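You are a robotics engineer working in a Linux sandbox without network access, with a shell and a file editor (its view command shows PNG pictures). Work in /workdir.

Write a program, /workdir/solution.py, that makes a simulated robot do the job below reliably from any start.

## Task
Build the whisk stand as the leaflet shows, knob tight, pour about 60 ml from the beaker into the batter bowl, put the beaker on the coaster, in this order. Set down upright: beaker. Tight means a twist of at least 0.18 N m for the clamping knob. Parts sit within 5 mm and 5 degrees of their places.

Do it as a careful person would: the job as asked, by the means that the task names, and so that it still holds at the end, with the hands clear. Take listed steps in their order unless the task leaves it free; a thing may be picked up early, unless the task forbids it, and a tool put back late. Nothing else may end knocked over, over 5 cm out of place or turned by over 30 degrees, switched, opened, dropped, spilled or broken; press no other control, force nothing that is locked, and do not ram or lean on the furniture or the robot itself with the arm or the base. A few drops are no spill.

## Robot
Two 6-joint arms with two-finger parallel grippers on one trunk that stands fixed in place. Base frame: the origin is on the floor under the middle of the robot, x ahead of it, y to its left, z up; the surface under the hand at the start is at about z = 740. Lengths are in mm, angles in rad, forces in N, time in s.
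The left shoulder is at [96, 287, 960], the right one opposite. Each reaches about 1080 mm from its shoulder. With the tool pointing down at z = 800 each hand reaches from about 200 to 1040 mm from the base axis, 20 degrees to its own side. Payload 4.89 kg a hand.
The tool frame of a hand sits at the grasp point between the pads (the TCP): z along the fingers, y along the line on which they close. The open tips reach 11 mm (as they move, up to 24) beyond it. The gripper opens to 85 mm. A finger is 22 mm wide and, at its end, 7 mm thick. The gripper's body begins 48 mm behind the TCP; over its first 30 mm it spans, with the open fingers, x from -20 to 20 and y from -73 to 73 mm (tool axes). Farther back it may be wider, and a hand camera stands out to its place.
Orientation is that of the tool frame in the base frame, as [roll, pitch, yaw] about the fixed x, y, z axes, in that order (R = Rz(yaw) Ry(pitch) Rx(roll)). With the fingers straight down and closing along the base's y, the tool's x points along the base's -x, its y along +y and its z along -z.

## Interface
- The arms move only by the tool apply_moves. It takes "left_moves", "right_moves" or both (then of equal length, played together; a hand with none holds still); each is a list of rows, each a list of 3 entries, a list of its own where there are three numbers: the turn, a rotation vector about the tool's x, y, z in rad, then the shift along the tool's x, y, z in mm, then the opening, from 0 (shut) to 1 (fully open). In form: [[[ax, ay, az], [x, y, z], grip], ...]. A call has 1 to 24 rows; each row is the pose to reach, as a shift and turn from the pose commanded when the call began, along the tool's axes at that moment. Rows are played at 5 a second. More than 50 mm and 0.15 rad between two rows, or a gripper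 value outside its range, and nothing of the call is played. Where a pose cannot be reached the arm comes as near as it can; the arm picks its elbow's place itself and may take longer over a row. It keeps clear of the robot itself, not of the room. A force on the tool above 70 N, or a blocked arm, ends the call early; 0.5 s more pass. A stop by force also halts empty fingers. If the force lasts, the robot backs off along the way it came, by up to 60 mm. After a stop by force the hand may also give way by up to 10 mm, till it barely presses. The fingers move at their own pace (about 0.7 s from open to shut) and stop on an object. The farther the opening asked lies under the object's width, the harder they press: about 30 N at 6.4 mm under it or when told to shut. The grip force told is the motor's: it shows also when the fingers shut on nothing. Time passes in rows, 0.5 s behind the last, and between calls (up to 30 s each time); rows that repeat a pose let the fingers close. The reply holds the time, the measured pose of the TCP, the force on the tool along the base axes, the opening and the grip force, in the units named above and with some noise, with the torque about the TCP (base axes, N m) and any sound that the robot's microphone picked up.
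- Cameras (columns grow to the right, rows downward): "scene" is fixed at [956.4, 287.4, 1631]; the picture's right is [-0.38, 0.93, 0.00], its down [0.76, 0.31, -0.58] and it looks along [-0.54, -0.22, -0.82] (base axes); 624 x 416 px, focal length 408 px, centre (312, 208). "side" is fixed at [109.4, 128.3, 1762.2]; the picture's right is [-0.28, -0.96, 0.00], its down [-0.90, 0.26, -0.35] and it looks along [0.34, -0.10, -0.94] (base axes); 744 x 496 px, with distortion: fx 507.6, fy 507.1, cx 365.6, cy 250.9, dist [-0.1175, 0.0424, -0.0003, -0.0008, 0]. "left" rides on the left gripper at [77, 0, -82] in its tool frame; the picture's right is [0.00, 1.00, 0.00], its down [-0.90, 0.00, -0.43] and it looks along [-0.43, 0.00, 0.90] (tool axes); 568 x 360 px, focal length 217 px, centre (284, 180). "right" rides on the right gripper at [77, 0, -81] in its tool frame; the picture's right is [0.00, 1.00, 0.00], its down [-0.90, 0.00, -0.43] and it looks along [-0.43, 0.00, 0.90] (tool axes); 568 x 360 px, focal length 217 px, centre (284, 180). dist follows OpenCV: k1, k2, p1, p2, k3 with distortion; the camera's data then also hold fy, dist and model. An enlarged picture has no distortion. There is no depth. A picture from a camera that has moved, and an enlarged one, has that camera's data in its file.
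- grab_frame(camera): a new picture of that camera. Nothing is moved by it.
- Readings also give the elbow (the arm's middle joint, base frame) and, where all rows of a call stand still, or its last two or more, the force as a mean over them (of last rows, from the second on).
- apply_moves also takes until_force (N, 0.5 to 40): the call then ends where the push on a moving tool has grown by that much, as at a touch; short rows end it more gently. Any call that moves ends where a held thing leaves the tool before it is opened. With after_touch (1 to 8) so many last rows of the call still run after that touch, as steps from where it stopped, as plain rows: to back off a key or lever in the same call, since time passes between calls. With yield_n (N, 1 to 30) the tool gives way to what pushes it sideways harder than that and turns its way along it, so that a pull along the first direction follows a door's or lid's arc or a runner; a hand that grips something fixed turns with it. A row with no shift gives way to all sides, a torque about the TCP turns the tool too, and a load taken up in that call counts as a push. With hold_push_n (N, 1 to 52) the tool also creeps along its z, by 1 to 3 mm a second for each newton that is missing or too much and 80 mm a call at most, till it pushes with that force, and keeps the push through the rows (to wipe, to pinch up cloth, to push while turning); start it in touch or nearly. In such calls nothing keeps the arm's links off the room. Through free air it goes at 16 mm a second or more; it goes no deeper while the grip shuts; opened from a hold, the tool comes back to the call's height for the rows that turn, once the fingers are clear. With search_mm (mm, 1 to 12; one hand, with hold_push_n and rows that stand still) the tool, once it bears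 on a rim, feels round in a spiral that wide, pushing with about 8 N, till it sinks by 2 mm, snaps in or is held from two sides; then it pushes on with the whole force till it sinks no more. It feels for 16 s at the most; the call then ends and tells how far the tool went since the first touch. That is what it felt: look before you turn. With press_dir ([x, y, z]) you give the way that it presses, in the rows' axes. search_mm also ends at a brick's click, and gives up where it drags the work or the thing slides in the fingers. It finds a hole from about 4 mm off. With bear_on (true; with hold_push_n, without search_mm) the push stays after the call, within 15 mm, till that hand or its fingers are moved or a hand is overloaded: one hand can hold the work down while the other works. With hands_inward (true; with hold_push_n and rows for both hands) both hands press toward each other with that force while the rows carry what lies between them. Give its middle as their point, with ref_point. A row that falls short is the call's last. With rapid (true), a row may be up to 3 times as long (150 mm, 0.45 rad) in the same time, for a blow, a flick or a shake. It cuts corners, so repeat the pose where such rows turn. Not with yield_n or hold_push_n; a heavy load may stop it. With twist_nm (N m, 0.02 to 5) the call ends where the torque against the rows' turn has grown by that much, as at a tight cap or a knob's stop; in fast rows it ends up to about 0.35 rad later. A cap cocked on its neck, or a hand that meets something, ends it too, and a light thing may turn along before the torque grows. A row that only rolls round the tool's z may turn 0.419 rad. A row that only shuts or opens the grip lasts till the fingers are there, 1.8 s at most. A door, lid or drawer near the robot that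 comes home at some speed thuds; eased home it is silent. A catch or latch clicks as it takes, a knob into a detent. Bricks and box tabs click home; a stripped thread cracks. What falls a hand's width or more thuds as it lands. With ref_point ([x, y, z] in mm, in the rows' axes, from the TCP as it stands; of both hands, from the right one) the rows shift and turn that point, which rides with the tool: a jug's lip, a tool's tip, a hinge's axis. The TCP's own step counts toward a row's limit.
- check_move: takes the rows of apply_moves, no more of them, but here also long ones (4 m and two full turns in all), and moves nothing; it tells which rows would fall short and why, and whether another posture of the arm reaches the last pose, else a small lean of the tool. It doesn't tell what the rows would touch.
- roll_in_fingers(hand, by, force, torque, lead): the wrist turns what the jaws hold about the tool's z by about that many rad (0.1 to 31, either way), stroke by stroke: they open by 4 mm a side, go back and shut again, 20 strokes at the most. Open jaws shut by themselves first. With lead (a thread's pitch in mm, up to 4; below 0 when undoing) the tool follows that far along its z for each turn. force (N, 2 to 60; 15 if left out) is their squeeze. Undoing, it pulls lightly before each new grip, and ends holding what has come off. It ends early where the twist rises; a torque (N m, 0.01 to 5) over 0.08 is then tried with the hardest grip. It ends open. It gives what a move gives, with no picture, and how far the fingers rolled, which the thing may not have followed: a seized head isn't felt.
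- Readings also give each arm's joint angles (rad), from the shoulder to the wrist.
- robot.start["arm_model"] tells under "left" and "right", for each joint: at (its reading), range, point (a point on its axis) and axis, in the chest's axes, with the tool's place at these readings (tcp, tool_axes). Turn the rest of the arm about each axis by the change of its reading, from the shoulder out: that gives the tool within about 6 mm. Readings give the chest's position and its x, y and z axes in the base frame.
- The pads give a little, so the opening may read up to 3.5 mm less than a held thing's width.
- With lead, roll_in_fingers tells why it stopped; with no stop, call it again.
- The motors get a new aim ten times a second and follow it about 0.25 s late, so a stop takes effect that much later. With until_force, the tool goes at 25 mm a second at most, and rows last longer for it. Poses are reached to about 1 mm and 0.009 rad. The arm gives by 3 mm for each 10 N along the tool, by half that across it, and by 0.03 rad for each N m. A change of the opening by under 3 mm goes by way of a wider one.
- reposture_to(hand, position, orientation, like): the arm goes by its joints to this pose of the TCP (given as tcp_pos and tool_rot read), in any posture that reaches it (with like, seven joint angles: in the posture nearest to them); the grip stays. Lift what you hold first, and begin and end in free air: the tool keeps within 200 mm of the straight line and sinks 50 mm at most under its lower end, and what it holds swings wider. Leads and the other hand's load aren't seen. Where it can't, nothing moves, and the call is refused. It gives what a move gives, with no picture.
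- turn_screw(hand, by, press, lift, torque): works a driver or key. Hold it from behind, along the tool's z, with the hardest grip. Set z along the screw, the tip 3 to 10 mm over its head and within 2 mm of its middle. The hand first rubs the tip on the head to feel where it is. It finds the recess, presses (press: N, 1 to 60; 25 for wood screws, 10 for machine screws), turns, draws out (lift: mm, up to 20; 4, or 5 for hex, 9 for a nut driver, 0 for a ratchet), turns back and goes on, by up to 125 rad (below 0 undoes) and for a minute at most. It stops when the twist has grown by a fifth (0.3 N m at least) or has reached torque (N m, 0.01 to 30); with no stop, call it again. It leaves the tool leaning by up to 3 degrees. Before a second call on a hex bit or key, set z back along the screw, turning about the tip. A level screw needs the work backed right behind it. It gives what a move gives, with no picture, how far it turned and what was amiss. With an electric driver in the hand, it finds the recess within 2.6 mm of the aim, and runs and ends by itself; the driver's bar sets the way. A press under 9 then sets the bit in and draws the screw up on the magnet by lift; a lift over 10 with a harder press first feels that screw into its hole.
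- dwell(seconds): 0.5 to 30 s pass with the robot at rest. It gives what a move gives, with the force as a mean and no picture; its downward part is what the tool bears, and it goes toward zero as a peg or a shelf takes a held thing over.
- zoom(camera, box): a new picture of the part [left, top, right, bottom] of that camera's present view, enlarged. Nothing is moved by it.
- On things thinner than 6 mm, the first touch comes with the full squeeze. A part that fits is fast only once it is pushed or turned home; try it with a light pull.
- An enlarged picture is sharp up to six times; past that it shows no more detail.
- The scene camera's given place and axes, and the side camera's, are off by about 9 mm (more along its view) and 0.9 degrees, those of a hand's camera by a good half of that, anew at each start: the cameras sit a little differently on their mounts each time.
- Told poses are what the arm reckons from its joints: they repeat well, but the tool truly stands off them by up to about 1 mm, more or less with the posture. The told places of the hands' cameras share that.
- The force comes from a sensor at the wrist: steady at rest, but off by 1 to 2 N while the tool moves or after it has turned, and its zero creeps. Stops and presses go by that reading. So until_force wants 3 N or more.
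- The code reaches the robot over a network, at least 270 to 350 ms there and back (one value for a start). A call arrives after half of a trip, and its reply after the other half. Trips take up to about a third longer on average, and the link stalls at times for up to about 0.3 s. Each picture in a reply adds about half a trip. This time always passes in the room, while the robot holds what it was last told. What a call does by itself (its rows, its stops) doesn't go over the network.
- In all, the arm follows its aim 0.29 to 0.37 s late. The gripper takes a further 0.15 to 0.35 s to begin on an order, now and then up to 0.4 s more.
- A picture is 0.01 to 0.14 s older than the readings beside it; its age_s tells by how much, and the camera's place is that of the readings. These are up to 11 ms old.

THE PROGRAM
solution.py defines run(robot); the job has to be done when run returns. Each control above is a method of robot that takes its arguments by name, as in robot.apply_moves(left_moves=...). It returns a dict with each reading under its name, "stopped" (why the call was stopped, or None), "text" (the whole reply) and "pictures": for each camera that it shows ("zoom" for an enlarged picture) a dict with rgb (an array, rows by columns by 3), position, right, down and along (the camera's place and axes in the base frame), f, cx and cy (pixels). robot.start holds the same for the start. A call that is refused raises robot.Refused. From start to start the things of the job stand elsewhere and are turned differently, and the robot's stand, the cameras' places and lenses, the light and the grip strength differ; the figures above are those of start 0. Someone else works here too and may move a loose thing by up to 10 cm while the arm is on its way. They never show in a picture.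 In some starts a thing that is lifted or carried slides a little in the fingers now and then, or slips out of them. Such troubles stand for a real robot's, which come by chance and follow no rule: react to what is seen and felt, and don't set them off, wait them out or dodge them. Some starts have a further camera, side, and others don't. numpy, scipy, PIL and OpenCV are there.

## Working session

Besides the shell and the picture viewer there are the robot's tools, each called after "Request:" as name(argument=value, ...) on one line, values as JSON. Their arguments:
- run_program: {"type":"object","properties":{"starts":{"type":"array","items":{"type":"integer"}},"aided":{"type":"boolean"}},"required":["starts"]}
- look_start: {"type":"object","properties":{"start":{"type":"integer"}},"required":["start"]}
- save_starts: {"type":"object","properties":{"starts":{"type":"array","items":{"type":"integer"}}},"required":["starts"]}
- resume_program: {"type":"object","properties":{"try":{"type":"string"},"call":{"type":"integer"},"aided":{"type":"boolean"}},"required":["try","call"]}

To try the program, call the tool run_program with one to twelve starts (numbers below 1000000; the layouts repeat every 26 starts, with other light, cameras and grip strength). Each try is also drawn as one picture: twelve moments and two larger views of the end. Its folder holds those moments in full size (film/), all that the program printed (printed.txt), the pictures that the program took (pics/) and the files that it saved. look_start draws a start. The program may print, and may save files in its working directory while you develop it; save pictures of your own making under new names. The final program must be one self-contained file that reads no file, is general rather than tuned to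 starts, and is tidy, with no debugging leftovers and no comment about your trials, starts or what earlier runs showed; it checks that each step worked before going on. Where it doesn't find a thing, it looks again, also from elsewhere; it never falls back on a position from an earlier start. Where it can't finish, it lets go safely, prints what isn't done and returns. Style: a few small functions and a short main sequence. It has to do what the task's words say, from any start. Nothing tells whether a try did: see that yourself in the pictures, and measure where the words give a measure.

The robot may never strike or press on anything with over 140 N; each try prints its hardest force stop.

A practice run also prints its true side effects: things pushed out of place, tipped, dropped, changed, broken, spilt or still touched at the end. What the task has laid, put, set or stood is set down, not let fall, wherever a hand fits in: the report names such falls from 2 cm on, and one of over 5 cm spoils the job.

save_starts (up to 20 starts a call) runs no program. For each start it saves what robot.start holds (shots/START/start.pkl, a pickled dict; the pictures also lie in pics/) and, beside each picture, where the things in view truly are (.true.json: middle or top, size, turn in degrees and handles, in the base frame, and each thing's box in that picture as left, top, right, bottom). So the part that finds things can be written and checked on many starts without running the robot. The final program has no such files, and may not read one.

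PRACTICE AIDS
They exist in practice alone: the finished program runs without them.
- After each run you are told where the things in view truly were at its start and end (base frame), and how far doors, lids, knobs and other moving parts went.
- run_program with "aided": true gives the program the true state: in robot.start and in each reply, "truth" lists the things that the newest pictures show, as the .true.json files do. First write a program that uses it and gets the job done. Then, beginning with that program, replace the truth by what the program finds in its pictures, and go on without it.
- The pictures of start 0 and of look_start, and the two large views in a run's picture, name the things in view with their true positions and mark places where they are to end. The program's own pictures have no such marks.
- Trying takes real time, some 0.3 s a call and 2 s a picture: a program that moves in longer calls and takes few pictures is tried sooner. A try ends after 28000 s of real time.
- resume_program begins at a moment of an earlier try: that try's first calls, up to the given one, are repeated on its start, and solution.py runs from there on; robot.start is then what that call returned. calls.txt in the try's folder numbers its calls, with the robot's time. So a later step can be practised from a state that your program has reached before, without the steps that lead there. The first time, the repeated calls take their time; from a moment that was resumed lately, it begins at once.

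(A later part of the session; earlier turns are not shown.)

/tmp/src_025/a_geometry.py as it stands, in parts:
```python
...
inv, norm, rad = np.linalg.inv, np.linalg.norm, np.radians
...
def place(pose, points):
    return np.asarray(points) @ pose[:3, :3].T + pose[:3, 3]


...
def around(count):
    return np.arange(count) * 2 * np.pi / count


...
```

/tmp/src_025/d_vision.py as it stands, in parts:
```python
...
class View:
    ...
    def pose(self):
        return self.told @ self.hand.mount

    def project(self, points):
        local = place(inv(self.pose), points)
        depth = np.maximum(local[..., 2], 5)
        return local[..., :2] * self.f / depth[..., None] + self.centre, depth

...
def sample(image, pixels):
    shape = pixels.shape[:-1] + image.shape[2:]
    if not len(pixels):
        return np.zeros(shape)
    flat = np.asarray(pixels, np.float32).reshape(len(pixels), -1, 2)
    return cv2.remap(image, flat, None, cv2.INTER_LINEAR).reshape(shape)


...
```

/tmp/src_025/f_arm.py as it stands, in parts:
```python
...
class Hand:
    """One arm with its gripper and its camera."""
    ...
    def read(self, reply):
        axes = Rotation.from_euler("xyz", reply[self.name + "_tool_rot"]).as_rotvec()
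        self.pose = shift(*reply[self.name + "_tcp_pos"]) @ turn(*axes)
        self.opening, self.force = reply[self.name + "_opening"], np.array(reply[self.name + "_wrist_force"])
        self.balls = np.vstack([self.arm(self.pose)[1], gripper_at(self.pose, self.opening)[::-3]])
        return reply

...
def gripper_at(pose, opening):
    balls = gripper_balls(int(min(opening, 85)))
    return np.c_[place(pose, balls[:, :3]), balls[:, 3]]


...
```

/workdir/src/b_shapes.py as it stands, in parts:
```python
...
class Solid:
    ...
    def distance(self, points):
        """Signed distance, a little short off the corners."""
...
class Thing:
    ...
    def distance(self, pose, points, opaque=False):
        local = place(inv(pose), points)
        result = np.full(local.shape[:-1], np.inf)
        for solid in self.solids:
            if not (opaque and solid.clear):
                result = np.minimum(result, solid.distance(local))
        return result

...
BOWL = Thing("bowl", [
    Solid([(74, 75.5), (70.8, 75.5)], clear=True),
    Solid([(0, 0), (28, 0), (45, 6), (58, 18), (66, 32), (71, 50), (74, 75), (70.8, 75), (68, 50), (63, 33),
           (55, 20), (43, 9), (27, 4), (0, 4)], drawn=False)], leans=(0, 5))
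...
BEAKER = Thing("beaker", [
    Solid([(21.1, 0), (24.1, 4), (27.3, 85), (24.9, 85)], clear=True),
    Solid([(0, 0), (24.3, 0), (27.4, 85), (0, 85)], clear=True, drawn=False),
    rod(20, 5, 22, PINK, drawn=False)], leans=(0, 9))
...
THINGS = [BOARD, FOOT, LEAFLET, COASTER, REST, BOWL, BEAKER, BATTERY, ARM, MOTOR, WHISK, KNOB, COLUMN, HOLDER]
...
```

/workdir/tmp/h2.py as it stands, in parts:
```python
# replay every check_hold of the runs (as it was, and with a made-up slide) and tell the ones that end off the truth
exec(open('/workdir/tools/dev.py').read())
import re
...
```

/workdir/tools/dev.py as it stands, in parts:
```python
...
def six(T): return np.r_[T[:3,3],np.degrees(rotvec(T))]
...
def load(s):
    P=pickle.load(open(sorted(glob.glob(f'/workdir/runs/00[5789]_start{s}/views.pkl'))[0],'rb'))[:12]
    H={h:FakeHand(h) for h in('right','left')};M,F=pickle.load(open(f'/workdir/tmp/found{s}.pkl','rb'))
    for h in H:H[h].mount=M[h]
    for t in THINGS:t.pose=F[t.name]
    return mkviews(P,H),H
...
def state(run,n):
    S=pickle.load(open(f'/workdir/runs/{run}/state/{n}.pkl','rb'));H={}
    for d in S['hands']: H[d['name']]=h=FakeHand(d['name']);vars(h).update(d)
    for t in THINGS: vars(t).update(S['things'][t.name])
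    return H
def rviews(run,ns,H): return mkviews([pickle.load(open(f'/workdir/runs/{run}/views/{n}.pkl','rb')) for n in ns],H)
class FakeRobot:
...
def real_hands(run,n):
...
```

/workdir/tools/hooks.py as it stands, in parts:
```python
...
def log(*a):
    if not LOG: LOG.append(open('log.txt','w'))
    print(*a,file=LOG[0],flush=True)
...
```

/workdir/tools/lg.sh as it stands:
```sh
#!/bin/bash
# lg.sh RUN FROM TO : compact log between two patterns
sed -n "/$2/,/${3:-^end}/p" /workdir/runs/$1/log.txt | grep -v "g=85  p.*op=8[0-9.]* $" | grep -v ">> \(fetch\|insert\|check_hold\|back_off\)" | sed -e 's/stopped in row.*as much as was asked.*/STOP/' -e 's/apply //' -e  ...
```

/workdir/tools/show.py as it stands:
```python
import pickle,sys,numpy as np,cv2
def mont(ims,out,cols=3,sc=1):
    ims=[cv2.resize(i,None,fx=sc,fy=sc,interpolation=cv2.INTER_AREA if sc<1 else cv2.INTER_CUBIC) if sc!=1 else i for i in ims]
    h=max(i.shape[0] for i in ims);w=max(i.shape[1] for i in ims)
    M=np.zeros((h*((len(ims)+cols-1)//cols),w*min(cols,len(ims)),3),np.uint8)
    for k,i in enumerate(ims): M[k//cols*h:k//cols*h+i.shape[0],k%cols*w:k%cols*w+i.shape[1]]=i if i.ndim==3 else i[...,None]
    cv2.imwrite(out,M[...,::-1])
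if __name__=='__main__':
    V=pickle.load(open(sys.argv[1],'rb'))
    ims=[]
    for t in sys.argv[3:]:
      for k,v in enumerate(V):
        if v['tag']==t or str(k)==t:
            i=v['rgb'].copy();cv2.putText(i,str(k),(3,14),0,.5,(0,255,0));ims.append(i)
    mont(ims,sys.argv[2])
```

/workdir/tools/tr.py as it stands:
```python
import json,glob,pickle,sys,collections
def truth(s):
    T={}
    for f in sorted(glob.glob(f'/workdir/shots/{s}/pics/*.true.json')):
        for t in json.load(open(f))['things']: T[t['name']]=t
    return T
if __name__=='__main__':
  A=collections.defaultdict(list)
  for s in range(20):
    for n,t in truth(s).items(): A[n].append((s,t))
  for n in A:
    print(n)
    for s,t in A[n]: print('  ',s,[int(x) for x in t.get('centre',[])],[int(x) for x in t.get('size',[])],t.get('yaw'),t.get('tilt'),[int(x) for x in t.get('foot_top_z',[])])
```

View /workdir/tmp/a.png

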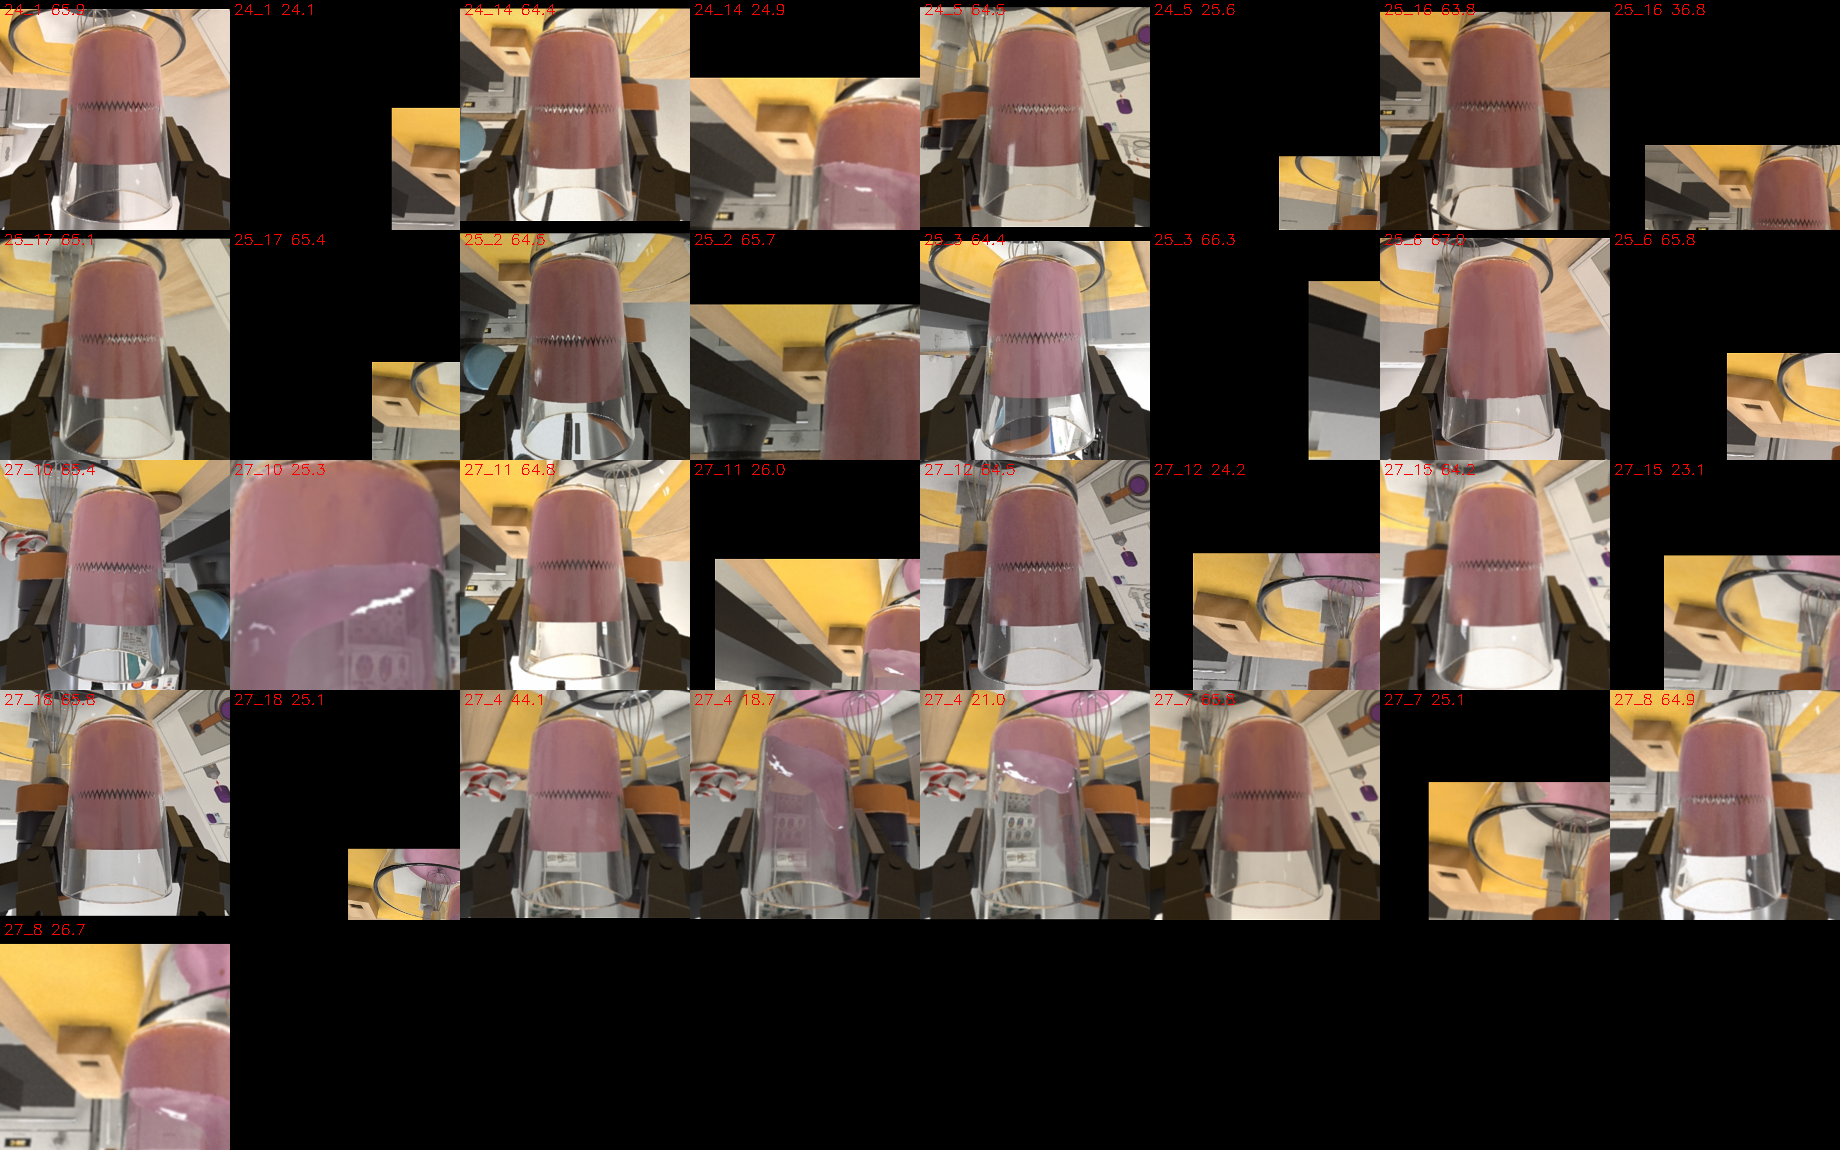

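```bash
cd /workdir && cat > tmp/l2.py <<'E'
exec(open('/workdir/tools/dev.py').read())
import re
from scipy.ndimage import median_filter
def prof(view):
    eye = place(inv(BEAKER.pose), view.pose[:3, 3])
    heights, bearings = np.arange(8, 84, 0.5)[:, None], np.linspace(-0.6, 0.6, 25)
    spokes = np.exp(1j * (np.arctan2(eye[1], eye[0]) + bearings)) * (22 + heights / 30)
    jump = 0
    for slant in range(-12, 13, 2):
        wall = place(BEAKER.pose, np.dstack([spokes.real, spokes.imag, heights + slant * bearings]))
        raw=sample(view.rgb, view.project(wall)[0])
        if slant==0: im=raw
        shade = median_filter(np.log(raw + 15),(25,1,1),mode='nearest')
        sharp, lasting = shade[9:-5] - shade[5:-9], shade[14:] - shade[:-14]
        jump = np.maximum(jump, norm(np.median([sharp, lasting], axis=2), axis=2).min(0))
    return heights[7:-7,0],jump,im[7:-7]
C=[('019_start0',193),('016_start0',203),('016_start0',219),('016_start0',235),('019_start0',203),('023_start0',204),('021_start0',204),('022_start0',204)]
for f in sorted(glob.glob('/workdir/runs/02[4-9]*/log.txt')+glob.glob('/workdir/runs/03*/log.txt')):
    run=f.split('/')[-2]
    C+=[(run,int(m[0])) for m in re.findall(r'>> level .* v(\d+) ([\d.]+)',open(f).read())[:3]]
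I=[]
for run,n in C:
    H=state(run,n);v=rviews(run,[n],H)[0];BEAKER.pose=v.hand.pose@v.hand.hold
    zs,j,im=prof(v)
    im=cv2.resize(np.clip(im,0,255).astype(np.uint8),(40,2*len(zs)));im=np.hstack([im,0*im+255,0*im+255])
    for k in range(len(zs)): cv2.line(im,(40,2*k+1),(40+int(j[k]*200),2*k+1),(0,0,0))
    cv2.line(im,(56,0),(56,400),(0,200,0))
    for z in range(20,81,10): cv2.putText(im,str(z),(100,int((z-zs[0])*4+4)),0,.35,(255,0,0))
    cv2.putText(im,f'{run[1:3]}_{run[9:]}',(62,10),0,.35,(0,0,255));I.append(im)
mont(I,'/workdir/tmp/a.png',14)
E
python3 tmp/l2.py
```

```text
(no output)
```

View /workdir/tmp/a.png

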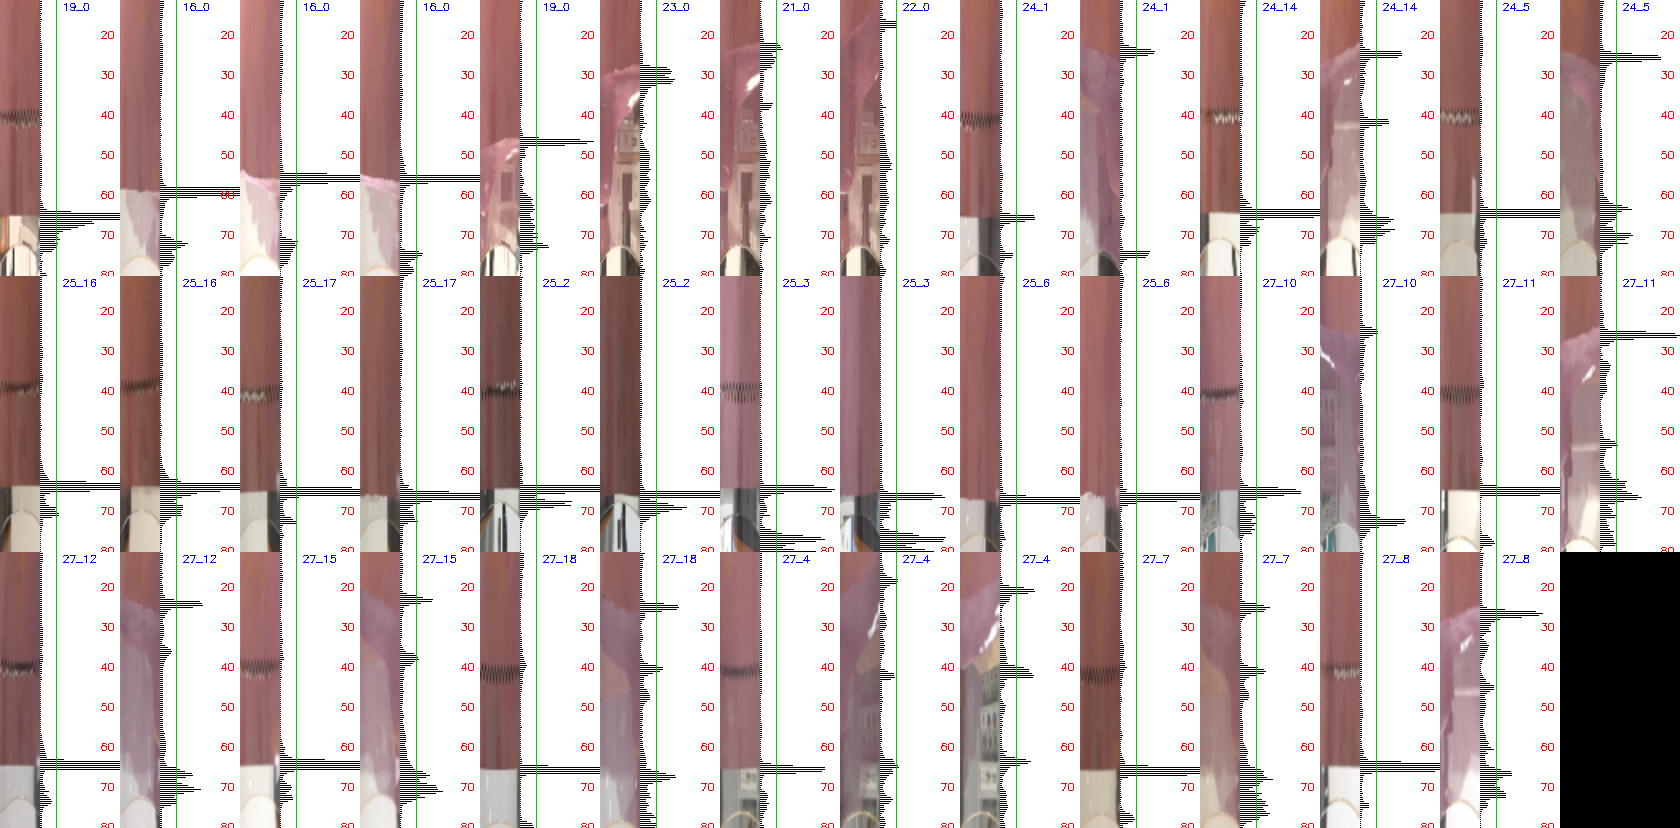

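```bash
cd /workdir && cat >> tmp/l2.py <<'E'
for run,n in C:
    H=state(run,n);v=rviews(run,[n],H)[0];BEAKER.pose=v.hand.pose@v.hand.hold
    zs,j,im=prof(v);out=[]
    for th in (.04,.05,.06,.08):
        f=np.argmax(j>th);k=f+np.argmax(j[f:f+12]);out.append(zs[k])
    k=np.searchsorted(zs,out[1])
    print(run,n,*out,'noise %.3f peak %.3f'%(j[:max(k-10,1)].max(),j[k]))
E
python3 tmp/l2.py
```

```text
019_start0 193 65.5 65.5 65.5 65.5 noise 0.010 peak 0.481
016_start0 203 59.0 59.0 59.0 59.0 noise 0.019 peak 0.675
016_start0 219 55.5 55.5 55.5 55.5 noise 0.018 peak 0.652
016_start0 235 56.0 56.0 56.0 56.0 noise 0.019 peak 0.704
019_start0 203 46.5 46.5 46.5 46.5 noise 0.011 peak 0.368
023_start0 204 31.0 31.0 31.0 31.0 noise 0.013 peak 0.174
021_start0 204 23.5 23.5 23.5 23.5 noise 0.010 peak 0.111
022_start0 204 17.5 17.5 17.5 17.5 noise 0.010 peak 0.084
024_start1 261 65.5 65.5 65.5 65.5 noise 0.015 peak 0.172
024_start1 265 24.0 24.0 24.0 24.0 noise 0.014 peak 0.174
024_start14 238 65.0 65.0 65.0 65.0 noise 0.028 peak 1.188
024_start14 242 24.5 24.5 24.5 24.5 noise 0.025 peak 0.207
024_start5 219 64.5 64.5 64.5 64.5 noise 0.015 peak 0.792
024_start5 223 25.5 25.5 25.5 25.5 noise 0.019 peak 0.303
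025_start16 374 63.5 63.5 63.5 63.5 noise 0.013 peak 1.018
025_start16 378 64.5 64.5 64.5 64.5 noise 0.013 peak 0.863
025_start17 290 65.5 65.5 65.5 65.5 noise 0.013 peak 0.892
025_start17 294 66.5 66.5 66.5 66.5 noise 0.018 peak 0.809
025_start2 226 65.0 65.0 65.0 65.0 noise 0.012 peak 1.111
025_start2 230 65.5 65.5 65.5 65.5 noise 0.012 peak 0.879
025_start3 280 64.5 64.5 64.5 64.5 noise 0.009 peak 0.371
025_start3 284 66.5 66.5 66.5 66.5 noise 0.012 peak 0.323
025_start6 233 67.5 67.5 67.5 67.5 noise 0.024 peak 0.809
025_start6 237 66.5 66.5 66.5 66.5 noise 0.018 peak 0.683
027_start10 230 65.5 65.5 65.5 65.5 noise 0.017 peak 0.304
027_start10 234 25.0 25.0 25.0 25.0 noise 0.009 peak 0.089
027_start11 291 65.0 65.0 65.0 65.0 noise 0.018 peak 1.243
027_start11 295 26.0 26.0 26.0 26.0 noise 0.016 peak 0.395
027_start12 318 64.5 64.5 64.5 64.5 noise 0.014 peak 1.015
027_start12 322 24.5 24.5 24.5 24.5 noise 0.014 peak 0.211
027_start15 218 64.5 64.5 64.5 64.5 noise 0.020 peak 1.037
027_start15 222 23.0 23.0 23.0 23.0 noise 0.011 peak 0.162
027_start18 297 65.5 65.5 65.5 65.5 noise 0.031 peak 1.059
027_start18 301 25.0 25.0 25.0 25.0 noise 0.023 peak 0.195
027_start4 379 65.5 65.5 65.5 65.5 noise 0.010 peak 0.323
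027_start4 383 18.0 18.0 18.0 18.0 noise 0.006 peak 0.090
027_start4 387 21.0 21.0 21.0 21.0 noise 0.005 peak 0.172
027_start7 234 65.5 65.5 65.5 65.5 noise 0.033 peak 1.142
027_start7 238 25.0 25.0 25.0 25.0 noise 0.015 peak 0.150
027_start8 234 65.0 65.0 65.0 65.0 noise 0.016 peak 1.210
027_start8 238 26.5 26.5 26.5 26.5 noise 0.018 peak 0.312
```

```bash
cd /workdir && cat runs/027_start12/printed.txt; grep -n "bowl" runs/027_start12/log.txt | cut -c1-220 | sed 's/  */ /g'; python3 - <<'E'
import pickle,glob,numpy as np
last=None
for n in range(1,400):
    try:S=pickle.load(open(f'/workdir/runs/027_start12/state/{n}.pkl','rb'))
    except: continue
    t=S['truth'].get('batter bowl');f=S['truth'].get('whisk stand foot')
    if t:
        c=np.r_[t['centre'],f['centre']]
        if last is None or np.abs(c-last).max()>0.5: print(n,c,t['tilt'],f['yaw']);last=c
E
```

```text
Trouble: the battery slipped out.
Trouble: the battery slipped out.
About 61 ml are poured.
Done.
22: bowl [610.48 227.7 747.6 0.2 -0.44 -0. ] 0.82 err [-1.59 0.49 -0.65] tilt 0.5/0 yaw -0.0/5.0
67:>> choose ['bowl'] cpu 0.5 left grip [ 67.06 28.74 77.51 -95.69 -145.13 13.1 ] w 4.4 open 30.4 posture [ -0.02 658.07 104.94 0.16 -0.07 -1.15]
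68:>> choose ['bowl'] cpu 0.5 left grip [ 67.06 28.74 77.51 -95.69 -145.13 13.1 ] w 4.4 open 30.4 posture [ -0.02 658.07 104.94 0.16 -0.07 -1.15]
72: fit bowl v[54, 56] like 0.63 moved [ 0.01 -0.23 -0.55 -0.63 0.24 -0.01] at [610.45 227.01 747.92] err [-0.44 0.23 -1.33] tilt 0.5/0 yaw -0.0/5.0
74: fit bowl v[54, 56, 58] like 0.81 moved [-0.39 0.04 0.73 0.12 0.85 -1.76] at [609.5 227.13 748.65] err [-0.83 0.27 -0.61] tilt 0.8/0 yaw -1.8/5.0
78: fit bowl v[62] like 0.56 moved [-0.25 0.11 0.33 -0.16 0.1 -0.06] at [610.09 226.97 777.79] err [-2.23 0.12 0.54] tilt 0.8/1 yaw -1.6/5.0
79: fit bowl v[62] like 0.78 moved [-0.12 0.29 0.09 -0.88 -0.28 -0.43] at [611.32 226.67 777.09] err [-1.52 -0.18 -0.16] tilt 0.4/1 yaw -1.2/5.0
80:>> check_hold ['left'] cpu 0.7 bowl hold [ -1.72 -56.43 90.37 95.72 143.88 -13.66] err [-1.52 -0.18 -0.16] tilt 0.4/1 yaw -1.2/5.0
81:>> fetch ['bowl'] cpu 2.5 
84: fit bowl v[65] like 0.79 moved [-0.04 0.23 0.32 -0.12 -0.16 0. ] at [659.16 105.87 803.37] err [ 1.19 0.33 -0.88] tilt 0.5/1 yaw -90.2/156.0
85: fit bowl v[65] like 0.79 moved [ 0.01 0.3 0.22 -0.18 -0.25 0. ] at [659.01 105.96 803.38] err [ 1.07 0.36 -0.88] tilt 0.6/1 yaw -90.2/156.0
86:>> check_hold ['left'] cpu 1.0 bowl hold [ -1.97 -56.04 90.8 168.39 -10.72 2.1 ] err [ 1.19 0.33 -0.88] tilt 0.5/1 yaw -90.2/156.0
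89: fit bowl v[68] like 0.79 moved [ 0.03 0.07 0.07 -0.04 0. 0.01] at [608.93 56.38 796.98] err [ 0.94 0.03 -1.27] tilt 0.2/1 yaw -89.7/157.0
90: fit bowl v[68] like 0.80 moved [ 0.01 0.35 -0.61 -0.26 0.08 0.03] at [608.26 56.35 797.32] err [ 0.43 0.03 -0.93] tilt 0.4/1 yaw -89.7/157.0
91:>> check_hold ['left'] cpu 1.2 bowl hold [ -1.93 -55.91 90.91 168.34 -10.7 2.1 ] err [ 0.94 0.03 -1.27] tilt 0.2/1 yaw -89.7/157.0
100: fit bowl v[74, 76] like 0.76 moved [-0.76 -0.53 -0.5 0. 0. 0.01] at [608.72 55.22 763.81] err [-1.36 0.01 -0.44] tilt 0.0/0 yaw -89.6/157.0
101:>> check_seat ['left', 'bowl'] cpu 0.6 miss [-0.76 -0.53 -0.5 ]
102:>> mount ['bowl'] cpu 6.6 
1 [612. 227. 786. 611.  18. 774.] 0 -90.0
45 [611. 227. 787. 611.  18. 774.] 0 -90.0
60 [613. 227. 787. 611.  18. 774.] 0 -90.0
61 [613. 227. 815. 611.  18. 774.] 1 -90.0
63 [664. 101. 884. 611.  18. 774.] 5 -90.0
64 [658. 105. 842. 611.  18. 774.] 1 -90.0
67 [608.  56. 836. 611.  18. 774.] 1 -90.0
69 [609.  55. 815. 611.  18. 774.] 1 -90.0
70 [610.  55. 802. 611.  18. 774.] 1 -90.0
292 [610.  55. 802. 611.  18. 775.] 0 -90.0
296 [610.  55. 802. 611.  18. 774.] 0 -90.0
312 [614.  54. 807. 611.  18. 774.] 10 -90.0
313 [615.  54. 807. 611.  18. 774.] 10 -90.0
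314 [617.  55. 802. 611.  18. 775.] 0 -90.0
330 [617.  55. 802. 611.  18. 774.] 0 -90.0
```

```bash
cd /workdir && tools/lg.sh 027_start12 "mount .'motor" "^end" 230 | grep -v "fit battery"; grep "^#31[0-5]" runs/027_start12/log.txt | cut -c1-200
```

```text
>> mount ['motor'] cpu 9.3 
>> choose ['battery'] cpu 1.2 left grip [ 0. 0. 35.76 106.72 144.95 0. ] w 46.6 open 72.6
#193 677s l n=7 g=73 p=[564.0, -244.0, 829.2] F=[3.6, -2.6, -2.6] op=73.1 
#195 681s l n=4 g=73 {8} p=[565.3, -243.9, 784.3] F=[1.0, 0.2, -0.2] op=73.1 
#196 684s l n=2 g=0 p=[565.1, -244.0, 784.3] F=[0.7, 0.3, -0.1] op=46.4 
#197 686s l n=7 g=0 p=[564.9, -243.8, 814.0] F=[0.0, 0.8, -1.8] op=46.4 
#199 690s l n=16 g=0 p=[568.2, -238.8, 981.7] F=[0.6, 0.5, -0.1] op=0.0 stopped in row 7 (left hand): the held thing left the tool; the commanded pose is now the measured one
!! mount the battery slipped out
#200 693s l n=4 g=0 {25} p=[567.2, -240.4, 1030.7] F=[-0.2, -0.1, -0.7] op=0.0 
>> find [] cpu 13.2 
 battery [ 567.47 -222.79 748.59 -0.05 0.03 71.98] 0.65 err [-1.57 1.24 0.09] tilt 0.1/0
>> tell_way_up ['battery'] cpu 2.8 
>> choose ['battery'] cpu 1.6 right grip [ 0. 0. 35.76 24.73 -178.29 -0. ] w 46.6 open 72.6
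>> choose ['battery'] cpu 1.3 right grip [ 0. 0. 35.76 24.73 -178.29 -0. ] w 46.6 open 72.6
#239 819s r n=7 g=73 p=[568.2, -222.4, 828.6] F=[0.5, -1.8, -0.4] op=73.1 
#241 823s r n=4 g=73 {8} p=[568.0, -223.3, 784.1] F=[0.5, 0.1, 0.6] op=73.1 
#242 826s r n=2 g=0 p=[567.9, -223.3, 784.2] F=[0.1, 0.0, 0.2] op=46.4 
#243 828s r n=7 g=0 p=[568.3, -223.0, 814.1] F=[-0.2, 0.5, -1.9] op=46.4 
#245 832s r n=21 g=0 p=[590.8, -180.5, 965.3] F=[-0.4, -1.4, -0.1] op=0.0 heard: thud | stopped in row 9 (right hand): the held thing left the tool; the commanded pose is now the measured one
!! mount the battery slipped out
#246 835s r n=4 g=0 {25} p=[589.2, -181.0, 1015.4] F=[0.2, 0.5, -0.4] op=0.0 
>> find [] cpu 13.8 
 battery [ 567.5 -222.7 748.55 -0.15 -0.3 71.87] 0.65 err [-1.65 1.29 0.05] tilt 0.3/0
>> tell_way_up ['battery'] cpu 2.8 
>> choose ['battery'] cpu 1.4 left grip [ 0. 0. 35.76 119.96 134.2 0. ] w 46.6 open 72.6
>> choose ['battery'] cpu 1.6 left grip [ 0. 0. 35.76 119.96 134.2 0. ] w 46.6 open 72.6
#282 946s l n=8 g=73 p=[567.8, -222.9, 828.8] F=[-1.2, 0.2, 0.3] op=73.1 
#284 950s l n=4 g=73 {8} p=[567.5, -222.6, 784.4] F=[0.3, 0.3, 0.9] op=73.1 
#285 953s l n=2 g=0 p=[567.6, -222.6, 784.6] F=[0.0, 0.3, 0.6] op=46.7 
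#286 955s l n=6 g=0 p=[567.6, -222.7, 814.2] F=[0.6, -0.2, -1.3] op=46.7 
#288 962s l n=24 g=0 p=[572.2, 6.7, 1086.7] F=[-4.9, 3.0, 2.6] op=46.7 
#289 964s l n=6 g=0 p=[569.0, 41.4, 1104.4] F=[-5.2, 2.6, 2.9] op=46.7 
 fit motor v[291] like 0.56 moved [ 1.62 1.48 -0.05 -0.11 0.01 0. ] at [610.36 42.57 923.9 ] err [-0.7 0.65 -0.1 ] tilt 0.1/1
#292 968s l n=4 g=0 p=[610.4, 42.5, 1096.9] F=[-5.4, 3.5, 3.5] op=46.7 
#294 972s l n=4 g=0 {8} p=[610.9, 42.8, 1076.1] F=[-0.1, 0.1, -0.7] op=46.7 
#295 974s l n=10 g=0 {8} p=[611.2, 43.3, 1064.3] F=[0.3, -1.0, -1.6] op=46.7 STOP
>> lower ['left'] cpu 0.0 4.5
#296 976s l n=8 g=0 {28} p=[611.7, 43.8, 1060.1] F=[1.3, 1.0, 2.2] op=46.7 heard: snap | STOP
>> lower ['left'] cpu 0.0 0.0
#297 978s l n=2 g=67 p=[611.7, 44.0, 1059.1] F=[0.9, -0.1, -0.3] op=66.7 
#298 980s l n=4 g=67 p=[612.3, 43.3, 1114.1] F=[0.4, 0.1, -0.3] op=66.7 
>> check_seat ['left', 'battery'] cpu 0.6 miss [0.27 1. 0.03]
>> mount ['battery'] cpu 7.4 
>> flatten_coaster [] cpu 0.0 
>> choose ['beaker'] cpu 5.8 right grip [ -0.19 -0.4 62.35 -71.27 111.31 34.76] w 53 open 79
>> choose ['beaker'] cpu 0.3 right grip [ -0.19 -0.4 62.35 -71.27 111.31 34.76] w 53 open 79
 fit beaker v[307, 309] like 0.61 moved [-0.55 -0.94 -1.35 0.5 0.39 -0. ] at [525.71 352.75 749.55] err [-1.25 -1.31 1.05] tilt 0.1/0
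#310 1018s r n=7 g=79 p=[525.3, 352.2, 857.3] F=[-0.7, 2.2, -0.5] op=79.2 
 fit beaker v[307, 309, 311] like 0.62 moved [ 0.03 -0. -0.03 -0.06 -0.11 0. ] at [525.82 352.71 749.52] err [-1.22 -1.31 1.02] tilt 0.1/0
#312 1022s r n=4 g=79 {8} p=[525.2, 352.1, 812.0] F=[-0.2, -0.5, -0.3] op=79.2 
#313 1025s r n=2 g=0 p=[525.2, 352.0, 811.9] F=[0.1, -0.1, -0.3] op=53.1 
#314 1027s r n=7 g=0 p=[525.6, 352.4, 841.6] F=[-0.2, 0.0, -2.2] op=53.1 
 fit beaker v[315] like 0.45 moved [-0.25 -0.21 0.06 0.04 -0.12 -0.05] at [526.14 353.51 779.38] err [-0.98 -0.57 0.88] tilt 0.2/0
 fit beaker v[315] like 0.51 moved [ 0.06 -0.31 -0.35 0.17 -1.78 -0.21] at [526.97 354.54 779.43] err [-0.8 -0.6 0.91] tilt 1.8/0
#316 1035s r n=24 g=0 p=[674.8, 158.9, 1024.5] F=[-3.8, -1.0, -3.5] op=53.1 
#317 1038s r n=10 g=0 p=[625.1, 125.8, 922.3] F=[-4.2, -1.2, -3.5] op=53.1 
 fit beaker v[318] like 0.44 moved [-0.17 -0.06 -0.02 0.01 -0.07 -0.01] at [625.53 124.38 860.23] err [-0.42 0.65 0.73] tilt 0.3/0
 fit beaker v[318] like 0.50 moved [-0.31 -0.19 -0.14 0.05 -1.38 -0.06] at [625.95 123.03 860.45] err [-0.37 0.19 0.93] tilt 1.6/0
>> level [] cpu 0.0 v318 64.5
#319 1044s r n=21 g=0 p=[619.5, 120.1, 925.1] F=[-5.0, -1.4, -1.6] op=53.1 
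#320 1050s dwell r n= g=-1 {'seconds': 5} p=[619.5, 120.2, 925.3] F=[-5.1, -2.0, -1.9] op=53.1 
#321 1056s r n=22 g=0 p=[624.6, 126.8, 922.3] F=[-4.9, -1.2, -2.7] op=53.1 
 fit beaker v[322] like 0.47 moved [-0.01 -0.09 0.17 0.02 -0.1 -0.03] at [625.07 125.26 860.14] err [-0.92 0.49 0.64] tilt 0.3/0
 fit beaker v[322] like 0.50 moved [ 0.24 -0.08 -0.15 0.14 -1.53 -0.17] at [625.38 124.16 860.18] err [-0.93 0.41 0.66] tilt 1.7/0
>> level [] cpu 0.0 v322 24.2
>> pour [] cpu 11.0 
#323 1065s r n=24 g=0 p=[577.0, 196.3, 1029.8] F=[-1.1, 0.0, -1.8] op=53.1 
#324 1068s r n=10 g=0 p=[507.5, 194.1, 861.4] F=[-0.1, 0.6, -1.1] op=52.8 
 fit beaker v[325] like 0.46 moved [-0.03 -0.09 0.16 0.03 -0.01 -0.03] at [507.85 195.4 799.15] err [-0.84 -1.57 1.65] tilt 0.4/1
 fit beaker v[325] like 0.52 moved [-0. 0.1 0.95 0.14 -0.73 -0.17] at [508.42 196.65 798.66] err [-0.61 -0.75 1.16] tilt 0.6/1
 fit coaster v[326] like 0.49 moved [ 0.31 -1.03 0. 0.01 0. -0.09] at [469.35 194.33 749.08] err [-0.46 -0.74 0.09] tilt 2.3/0
#327 1071s r n=3 g=0 p=[468.7, 193.4, 854.9] F=[0.1, -0.1, -0.3] op=52.8 
 fit beaker v[328] like 0.43 moved [ 0.25 -0.11 0.28 0.01 -0.01 -0.02] at [469.67 194.35 792.28] err [-1.36 -1.37 1.78] tilt 0.4/1
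 fit beaker v[328] like 0.50 moved [ 0.76 -0.4 0.95 0.2 -1.39 -0.25] at [470.93 195.64 791.5 ] err [-0.73 -0.92 0.99] tilt 1.2/1
#329 1074s r n=4 g=0 {8} p=[469.0, 193.3, 832.6] F=[-0.3, 0.6, -1.1] op=52.8 
#330 1077s r n=9 g=0 {8} p=[468.7, 192.9, 820.0] F=[0.1, 0.5, 1.4] op=52.8 STOP
>> lower ['right'] cpu 0.0 0.3
#331 1079s r n=2 g=73 p=[468.7, 193.0, 820.1] F=[0.4, -0.5, 0.2] op=73.7 
#332 1081s r n=4 g=73 p=[468.2, 193.5, 874.9] F=[-0.3, -0.5, -1.3] op=73.7 
 fit beaker v[334, 336] like 0.67 moved [-1.39 -0.39 0.71 0. 0. -0. ] at [467.96 194.26 757.79] err [-2. -1.71 1.29] tilt 0.0/0
>> check_seat ['right', 'beaker'] cpu 0.5 miss [-1.39 -0.39 0.71]
>> mount ['beaker'] cpu 4.2 
end 1096.7 cpu 192.720772017
#310 1018s apply r n=7 g=79  p=[525.3, 352.2, 857.3] F=[-0.7, 2.2, -0.5] M=[-0.09, -0.12, -0.13] op=79.2 
#312 1022s apply r n=4 g=79 {'until_force': 8} p=[525.2, 352.1, 812.0] F=[-0.2, -0.5, -0.3] M=[0.07, -0.04, 0.02] op=79.2 
#313 1025s apply r n=2 g=0  p=[525.2, 352.0, 811.9] F=[0.1, -0.1, -0.3] M=[0.03, -0.03, 0.01] op=53.1 
#314 1027s apply r n=7 g=0  p=[525.6, 352.4, 841.6] F=[-0.2, 0.0, -2.2] M=[0.06, -0.04, -0.01] op=53.1 
```

```bash
cd /workdir && cat > tmp/c3.py <<'E'
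exec(open('/workdir/tools/dev.py').read())
hands=real_hands('027_start12',312);h=hands[0]
print(six(h.pose),h.pose[:3,:3])
slack,arm=h.arm(h.pose);B=np.vstack([arm,gripper_at(h.pose,79)])
for t in THINGS:
    d=t.distance(t.pose,B[:,:3])-B[:,3];k=d.argmin();print(t.name,d[k].round(1),place(inv(h.pose),B[k,:3]).round(),B[k,3])
rim=place(BOWL.pose,[(74*np.cos(a),74*np.sin(a),75) for a in around(24)])
print(np.c_[rim,place(inv(h.pose),rim)].round())
E
python3 tmp/c3.py; ls runs/027_start12/ runs/027_start12/film; grep -n "" runs/027_start12/calls.txt | sed -n 310,316p
```

```text
[525.2  352.1  812.   -71.04 111.41  34.95] [[-0.26 -0.91  0.33]
 [-0.56  0.42  0.72]
 [-0.79  0.   -0.61]]
board 30.9 [ 80.  -0. -98.] 30.0
foot 79.7 [ 123. -100. -274.] 48.0
leaflet 221.2 [  3. -48.   2.] 5.5
coaster 23.7 [ 80.  -0. -98.] 30.0
column rest 152.9 [ 123. -100. -274.] 48.0
bowl 12.6 [ 123. -100. -274.] 48.0
beaker 12.4 [ -8. -43.  -5.] 3.5
battery 111.1 [ 108.  -83. -350.] 48.0
holder arm 38.2 [ 123. -100. -274.] 48.0
motor 54.3 [ 123. -100. -274.] 48.0
whisk 47.4 [ 123. -100. -274.] 48.0
knob 105.3 [ 123. -100. -274.] 48.0
column 56.7 [ 123. -100. -274.] 48.0
whisk holder 184.4 [ 123. -100. -274.] 48.0
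[[ 609.  -19.  839.  163. -232. -255.]
 [ 628.  -16.  839.  157. -248. -246.]
 [ 646.   -9.  839.  148. -261. -235.]
 [ 661.    3.  839.  137. -270. -222.]
 [ 673.   19.  839.  126. -274. -207.]
 [ 680.   37.  839.  114. -273. -191.]
 [ 683.   56.  839.  103. -267. -177.]
 [ 680.   75.  839.   93. -257. -164.]
 [ 673.   93.  839.   85. -243. -154.]
 [ 661.  108.  839.   79. -225. -147.]
 [ 645.  120.  839.   77. -207. -144.]
 [ 627.  127.  839.   78. -187. -144.]
 [ 608.  129.  839.   81. -169. -149.]
 [ 589.  127.  839.   88. -153. -157.]
 [ 571.  119.  839.   97. -140. -168.]
 [ 556.  107.  839.  107. -131. -182.]
 [ 544.   92.  839.  119. -127. -197.]
 [ 537.   74.  839.  131. -128. -212.]
 [ 535.   55.  839.  142. -134. -226.]
 [ 537.   36.  839.  152. -144. -239.]
 [ 545.   18.  839.  160. -158. -250.]
 [ 557.    3.  839.  165. -175. -257.]
 [ 572.   -9.  839.  168. -194. -260.]
 [ 590.  -16.  839.  167. -214. -259.]]
runs/027_start12/:
calls.txt
film
film.png
log.txt
pics
printed.txt
solution.py
start.pkl
state
views

runs/027_start12/film:
00_0s.png
01_27s.png
02_64s.png
03_119s.png
04_154s.png
05_198s.png
06_270s.png
07_400s.png
08_558s.png
09_698s.png
10_925s.png
11_1097s.png
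310:310 1017.6 s apply_moves
311:311 1018.0 s zoom
312:312 1022.0 s apply_moves
313:313 1024.7 s apply_moves
314:314 1027.1 s apply_moves
315:315 1027.4 s zoom
316:316 1035.1 s apply_moves
```

```bash
cd /workdir && cat > tmp/c4.py <<'E'
exec(open('/workdir/tools/dev.py').read())
I=[]
for s in (0,3,12):
    st=pickle.load(open(f'/workdir/shots/{s}/start.pkl','rb'));r=FakeRobot(st);hands=[Hand(r,n) for n in('right','left')]
    for cam in ('scene','side'):
        if cam not in st['pictures']: continue
        p=st['pictures'][cam];sc=1.5 if cam=='scene' else 1.26;im=cv2.resize(np.array(p['rgb']),None,fx=sc,fy=sc,interpolation=cv2.INTER_CUBIC)
        A=np.array([p['right'],p['down'],p['along']])
        for h in hands:
            for b in h.arm(h.pose)[1]:
                q=A@(b[:3]-p['position'])
                cv2.circle(im,(int((q[0]/q[2]*p['f']+p['cx'])*sc),int((q[1]/q[2]*p['f']+p['cy'])*sc)),int(b[3]/q[2]*p['f']*sc),(255,0,0),1)
        I.append(im)
mont(I[:4],'/workdir/tmp/a.png',2)
E
python3 tmp/c4.py
```

```text
(no output)
```

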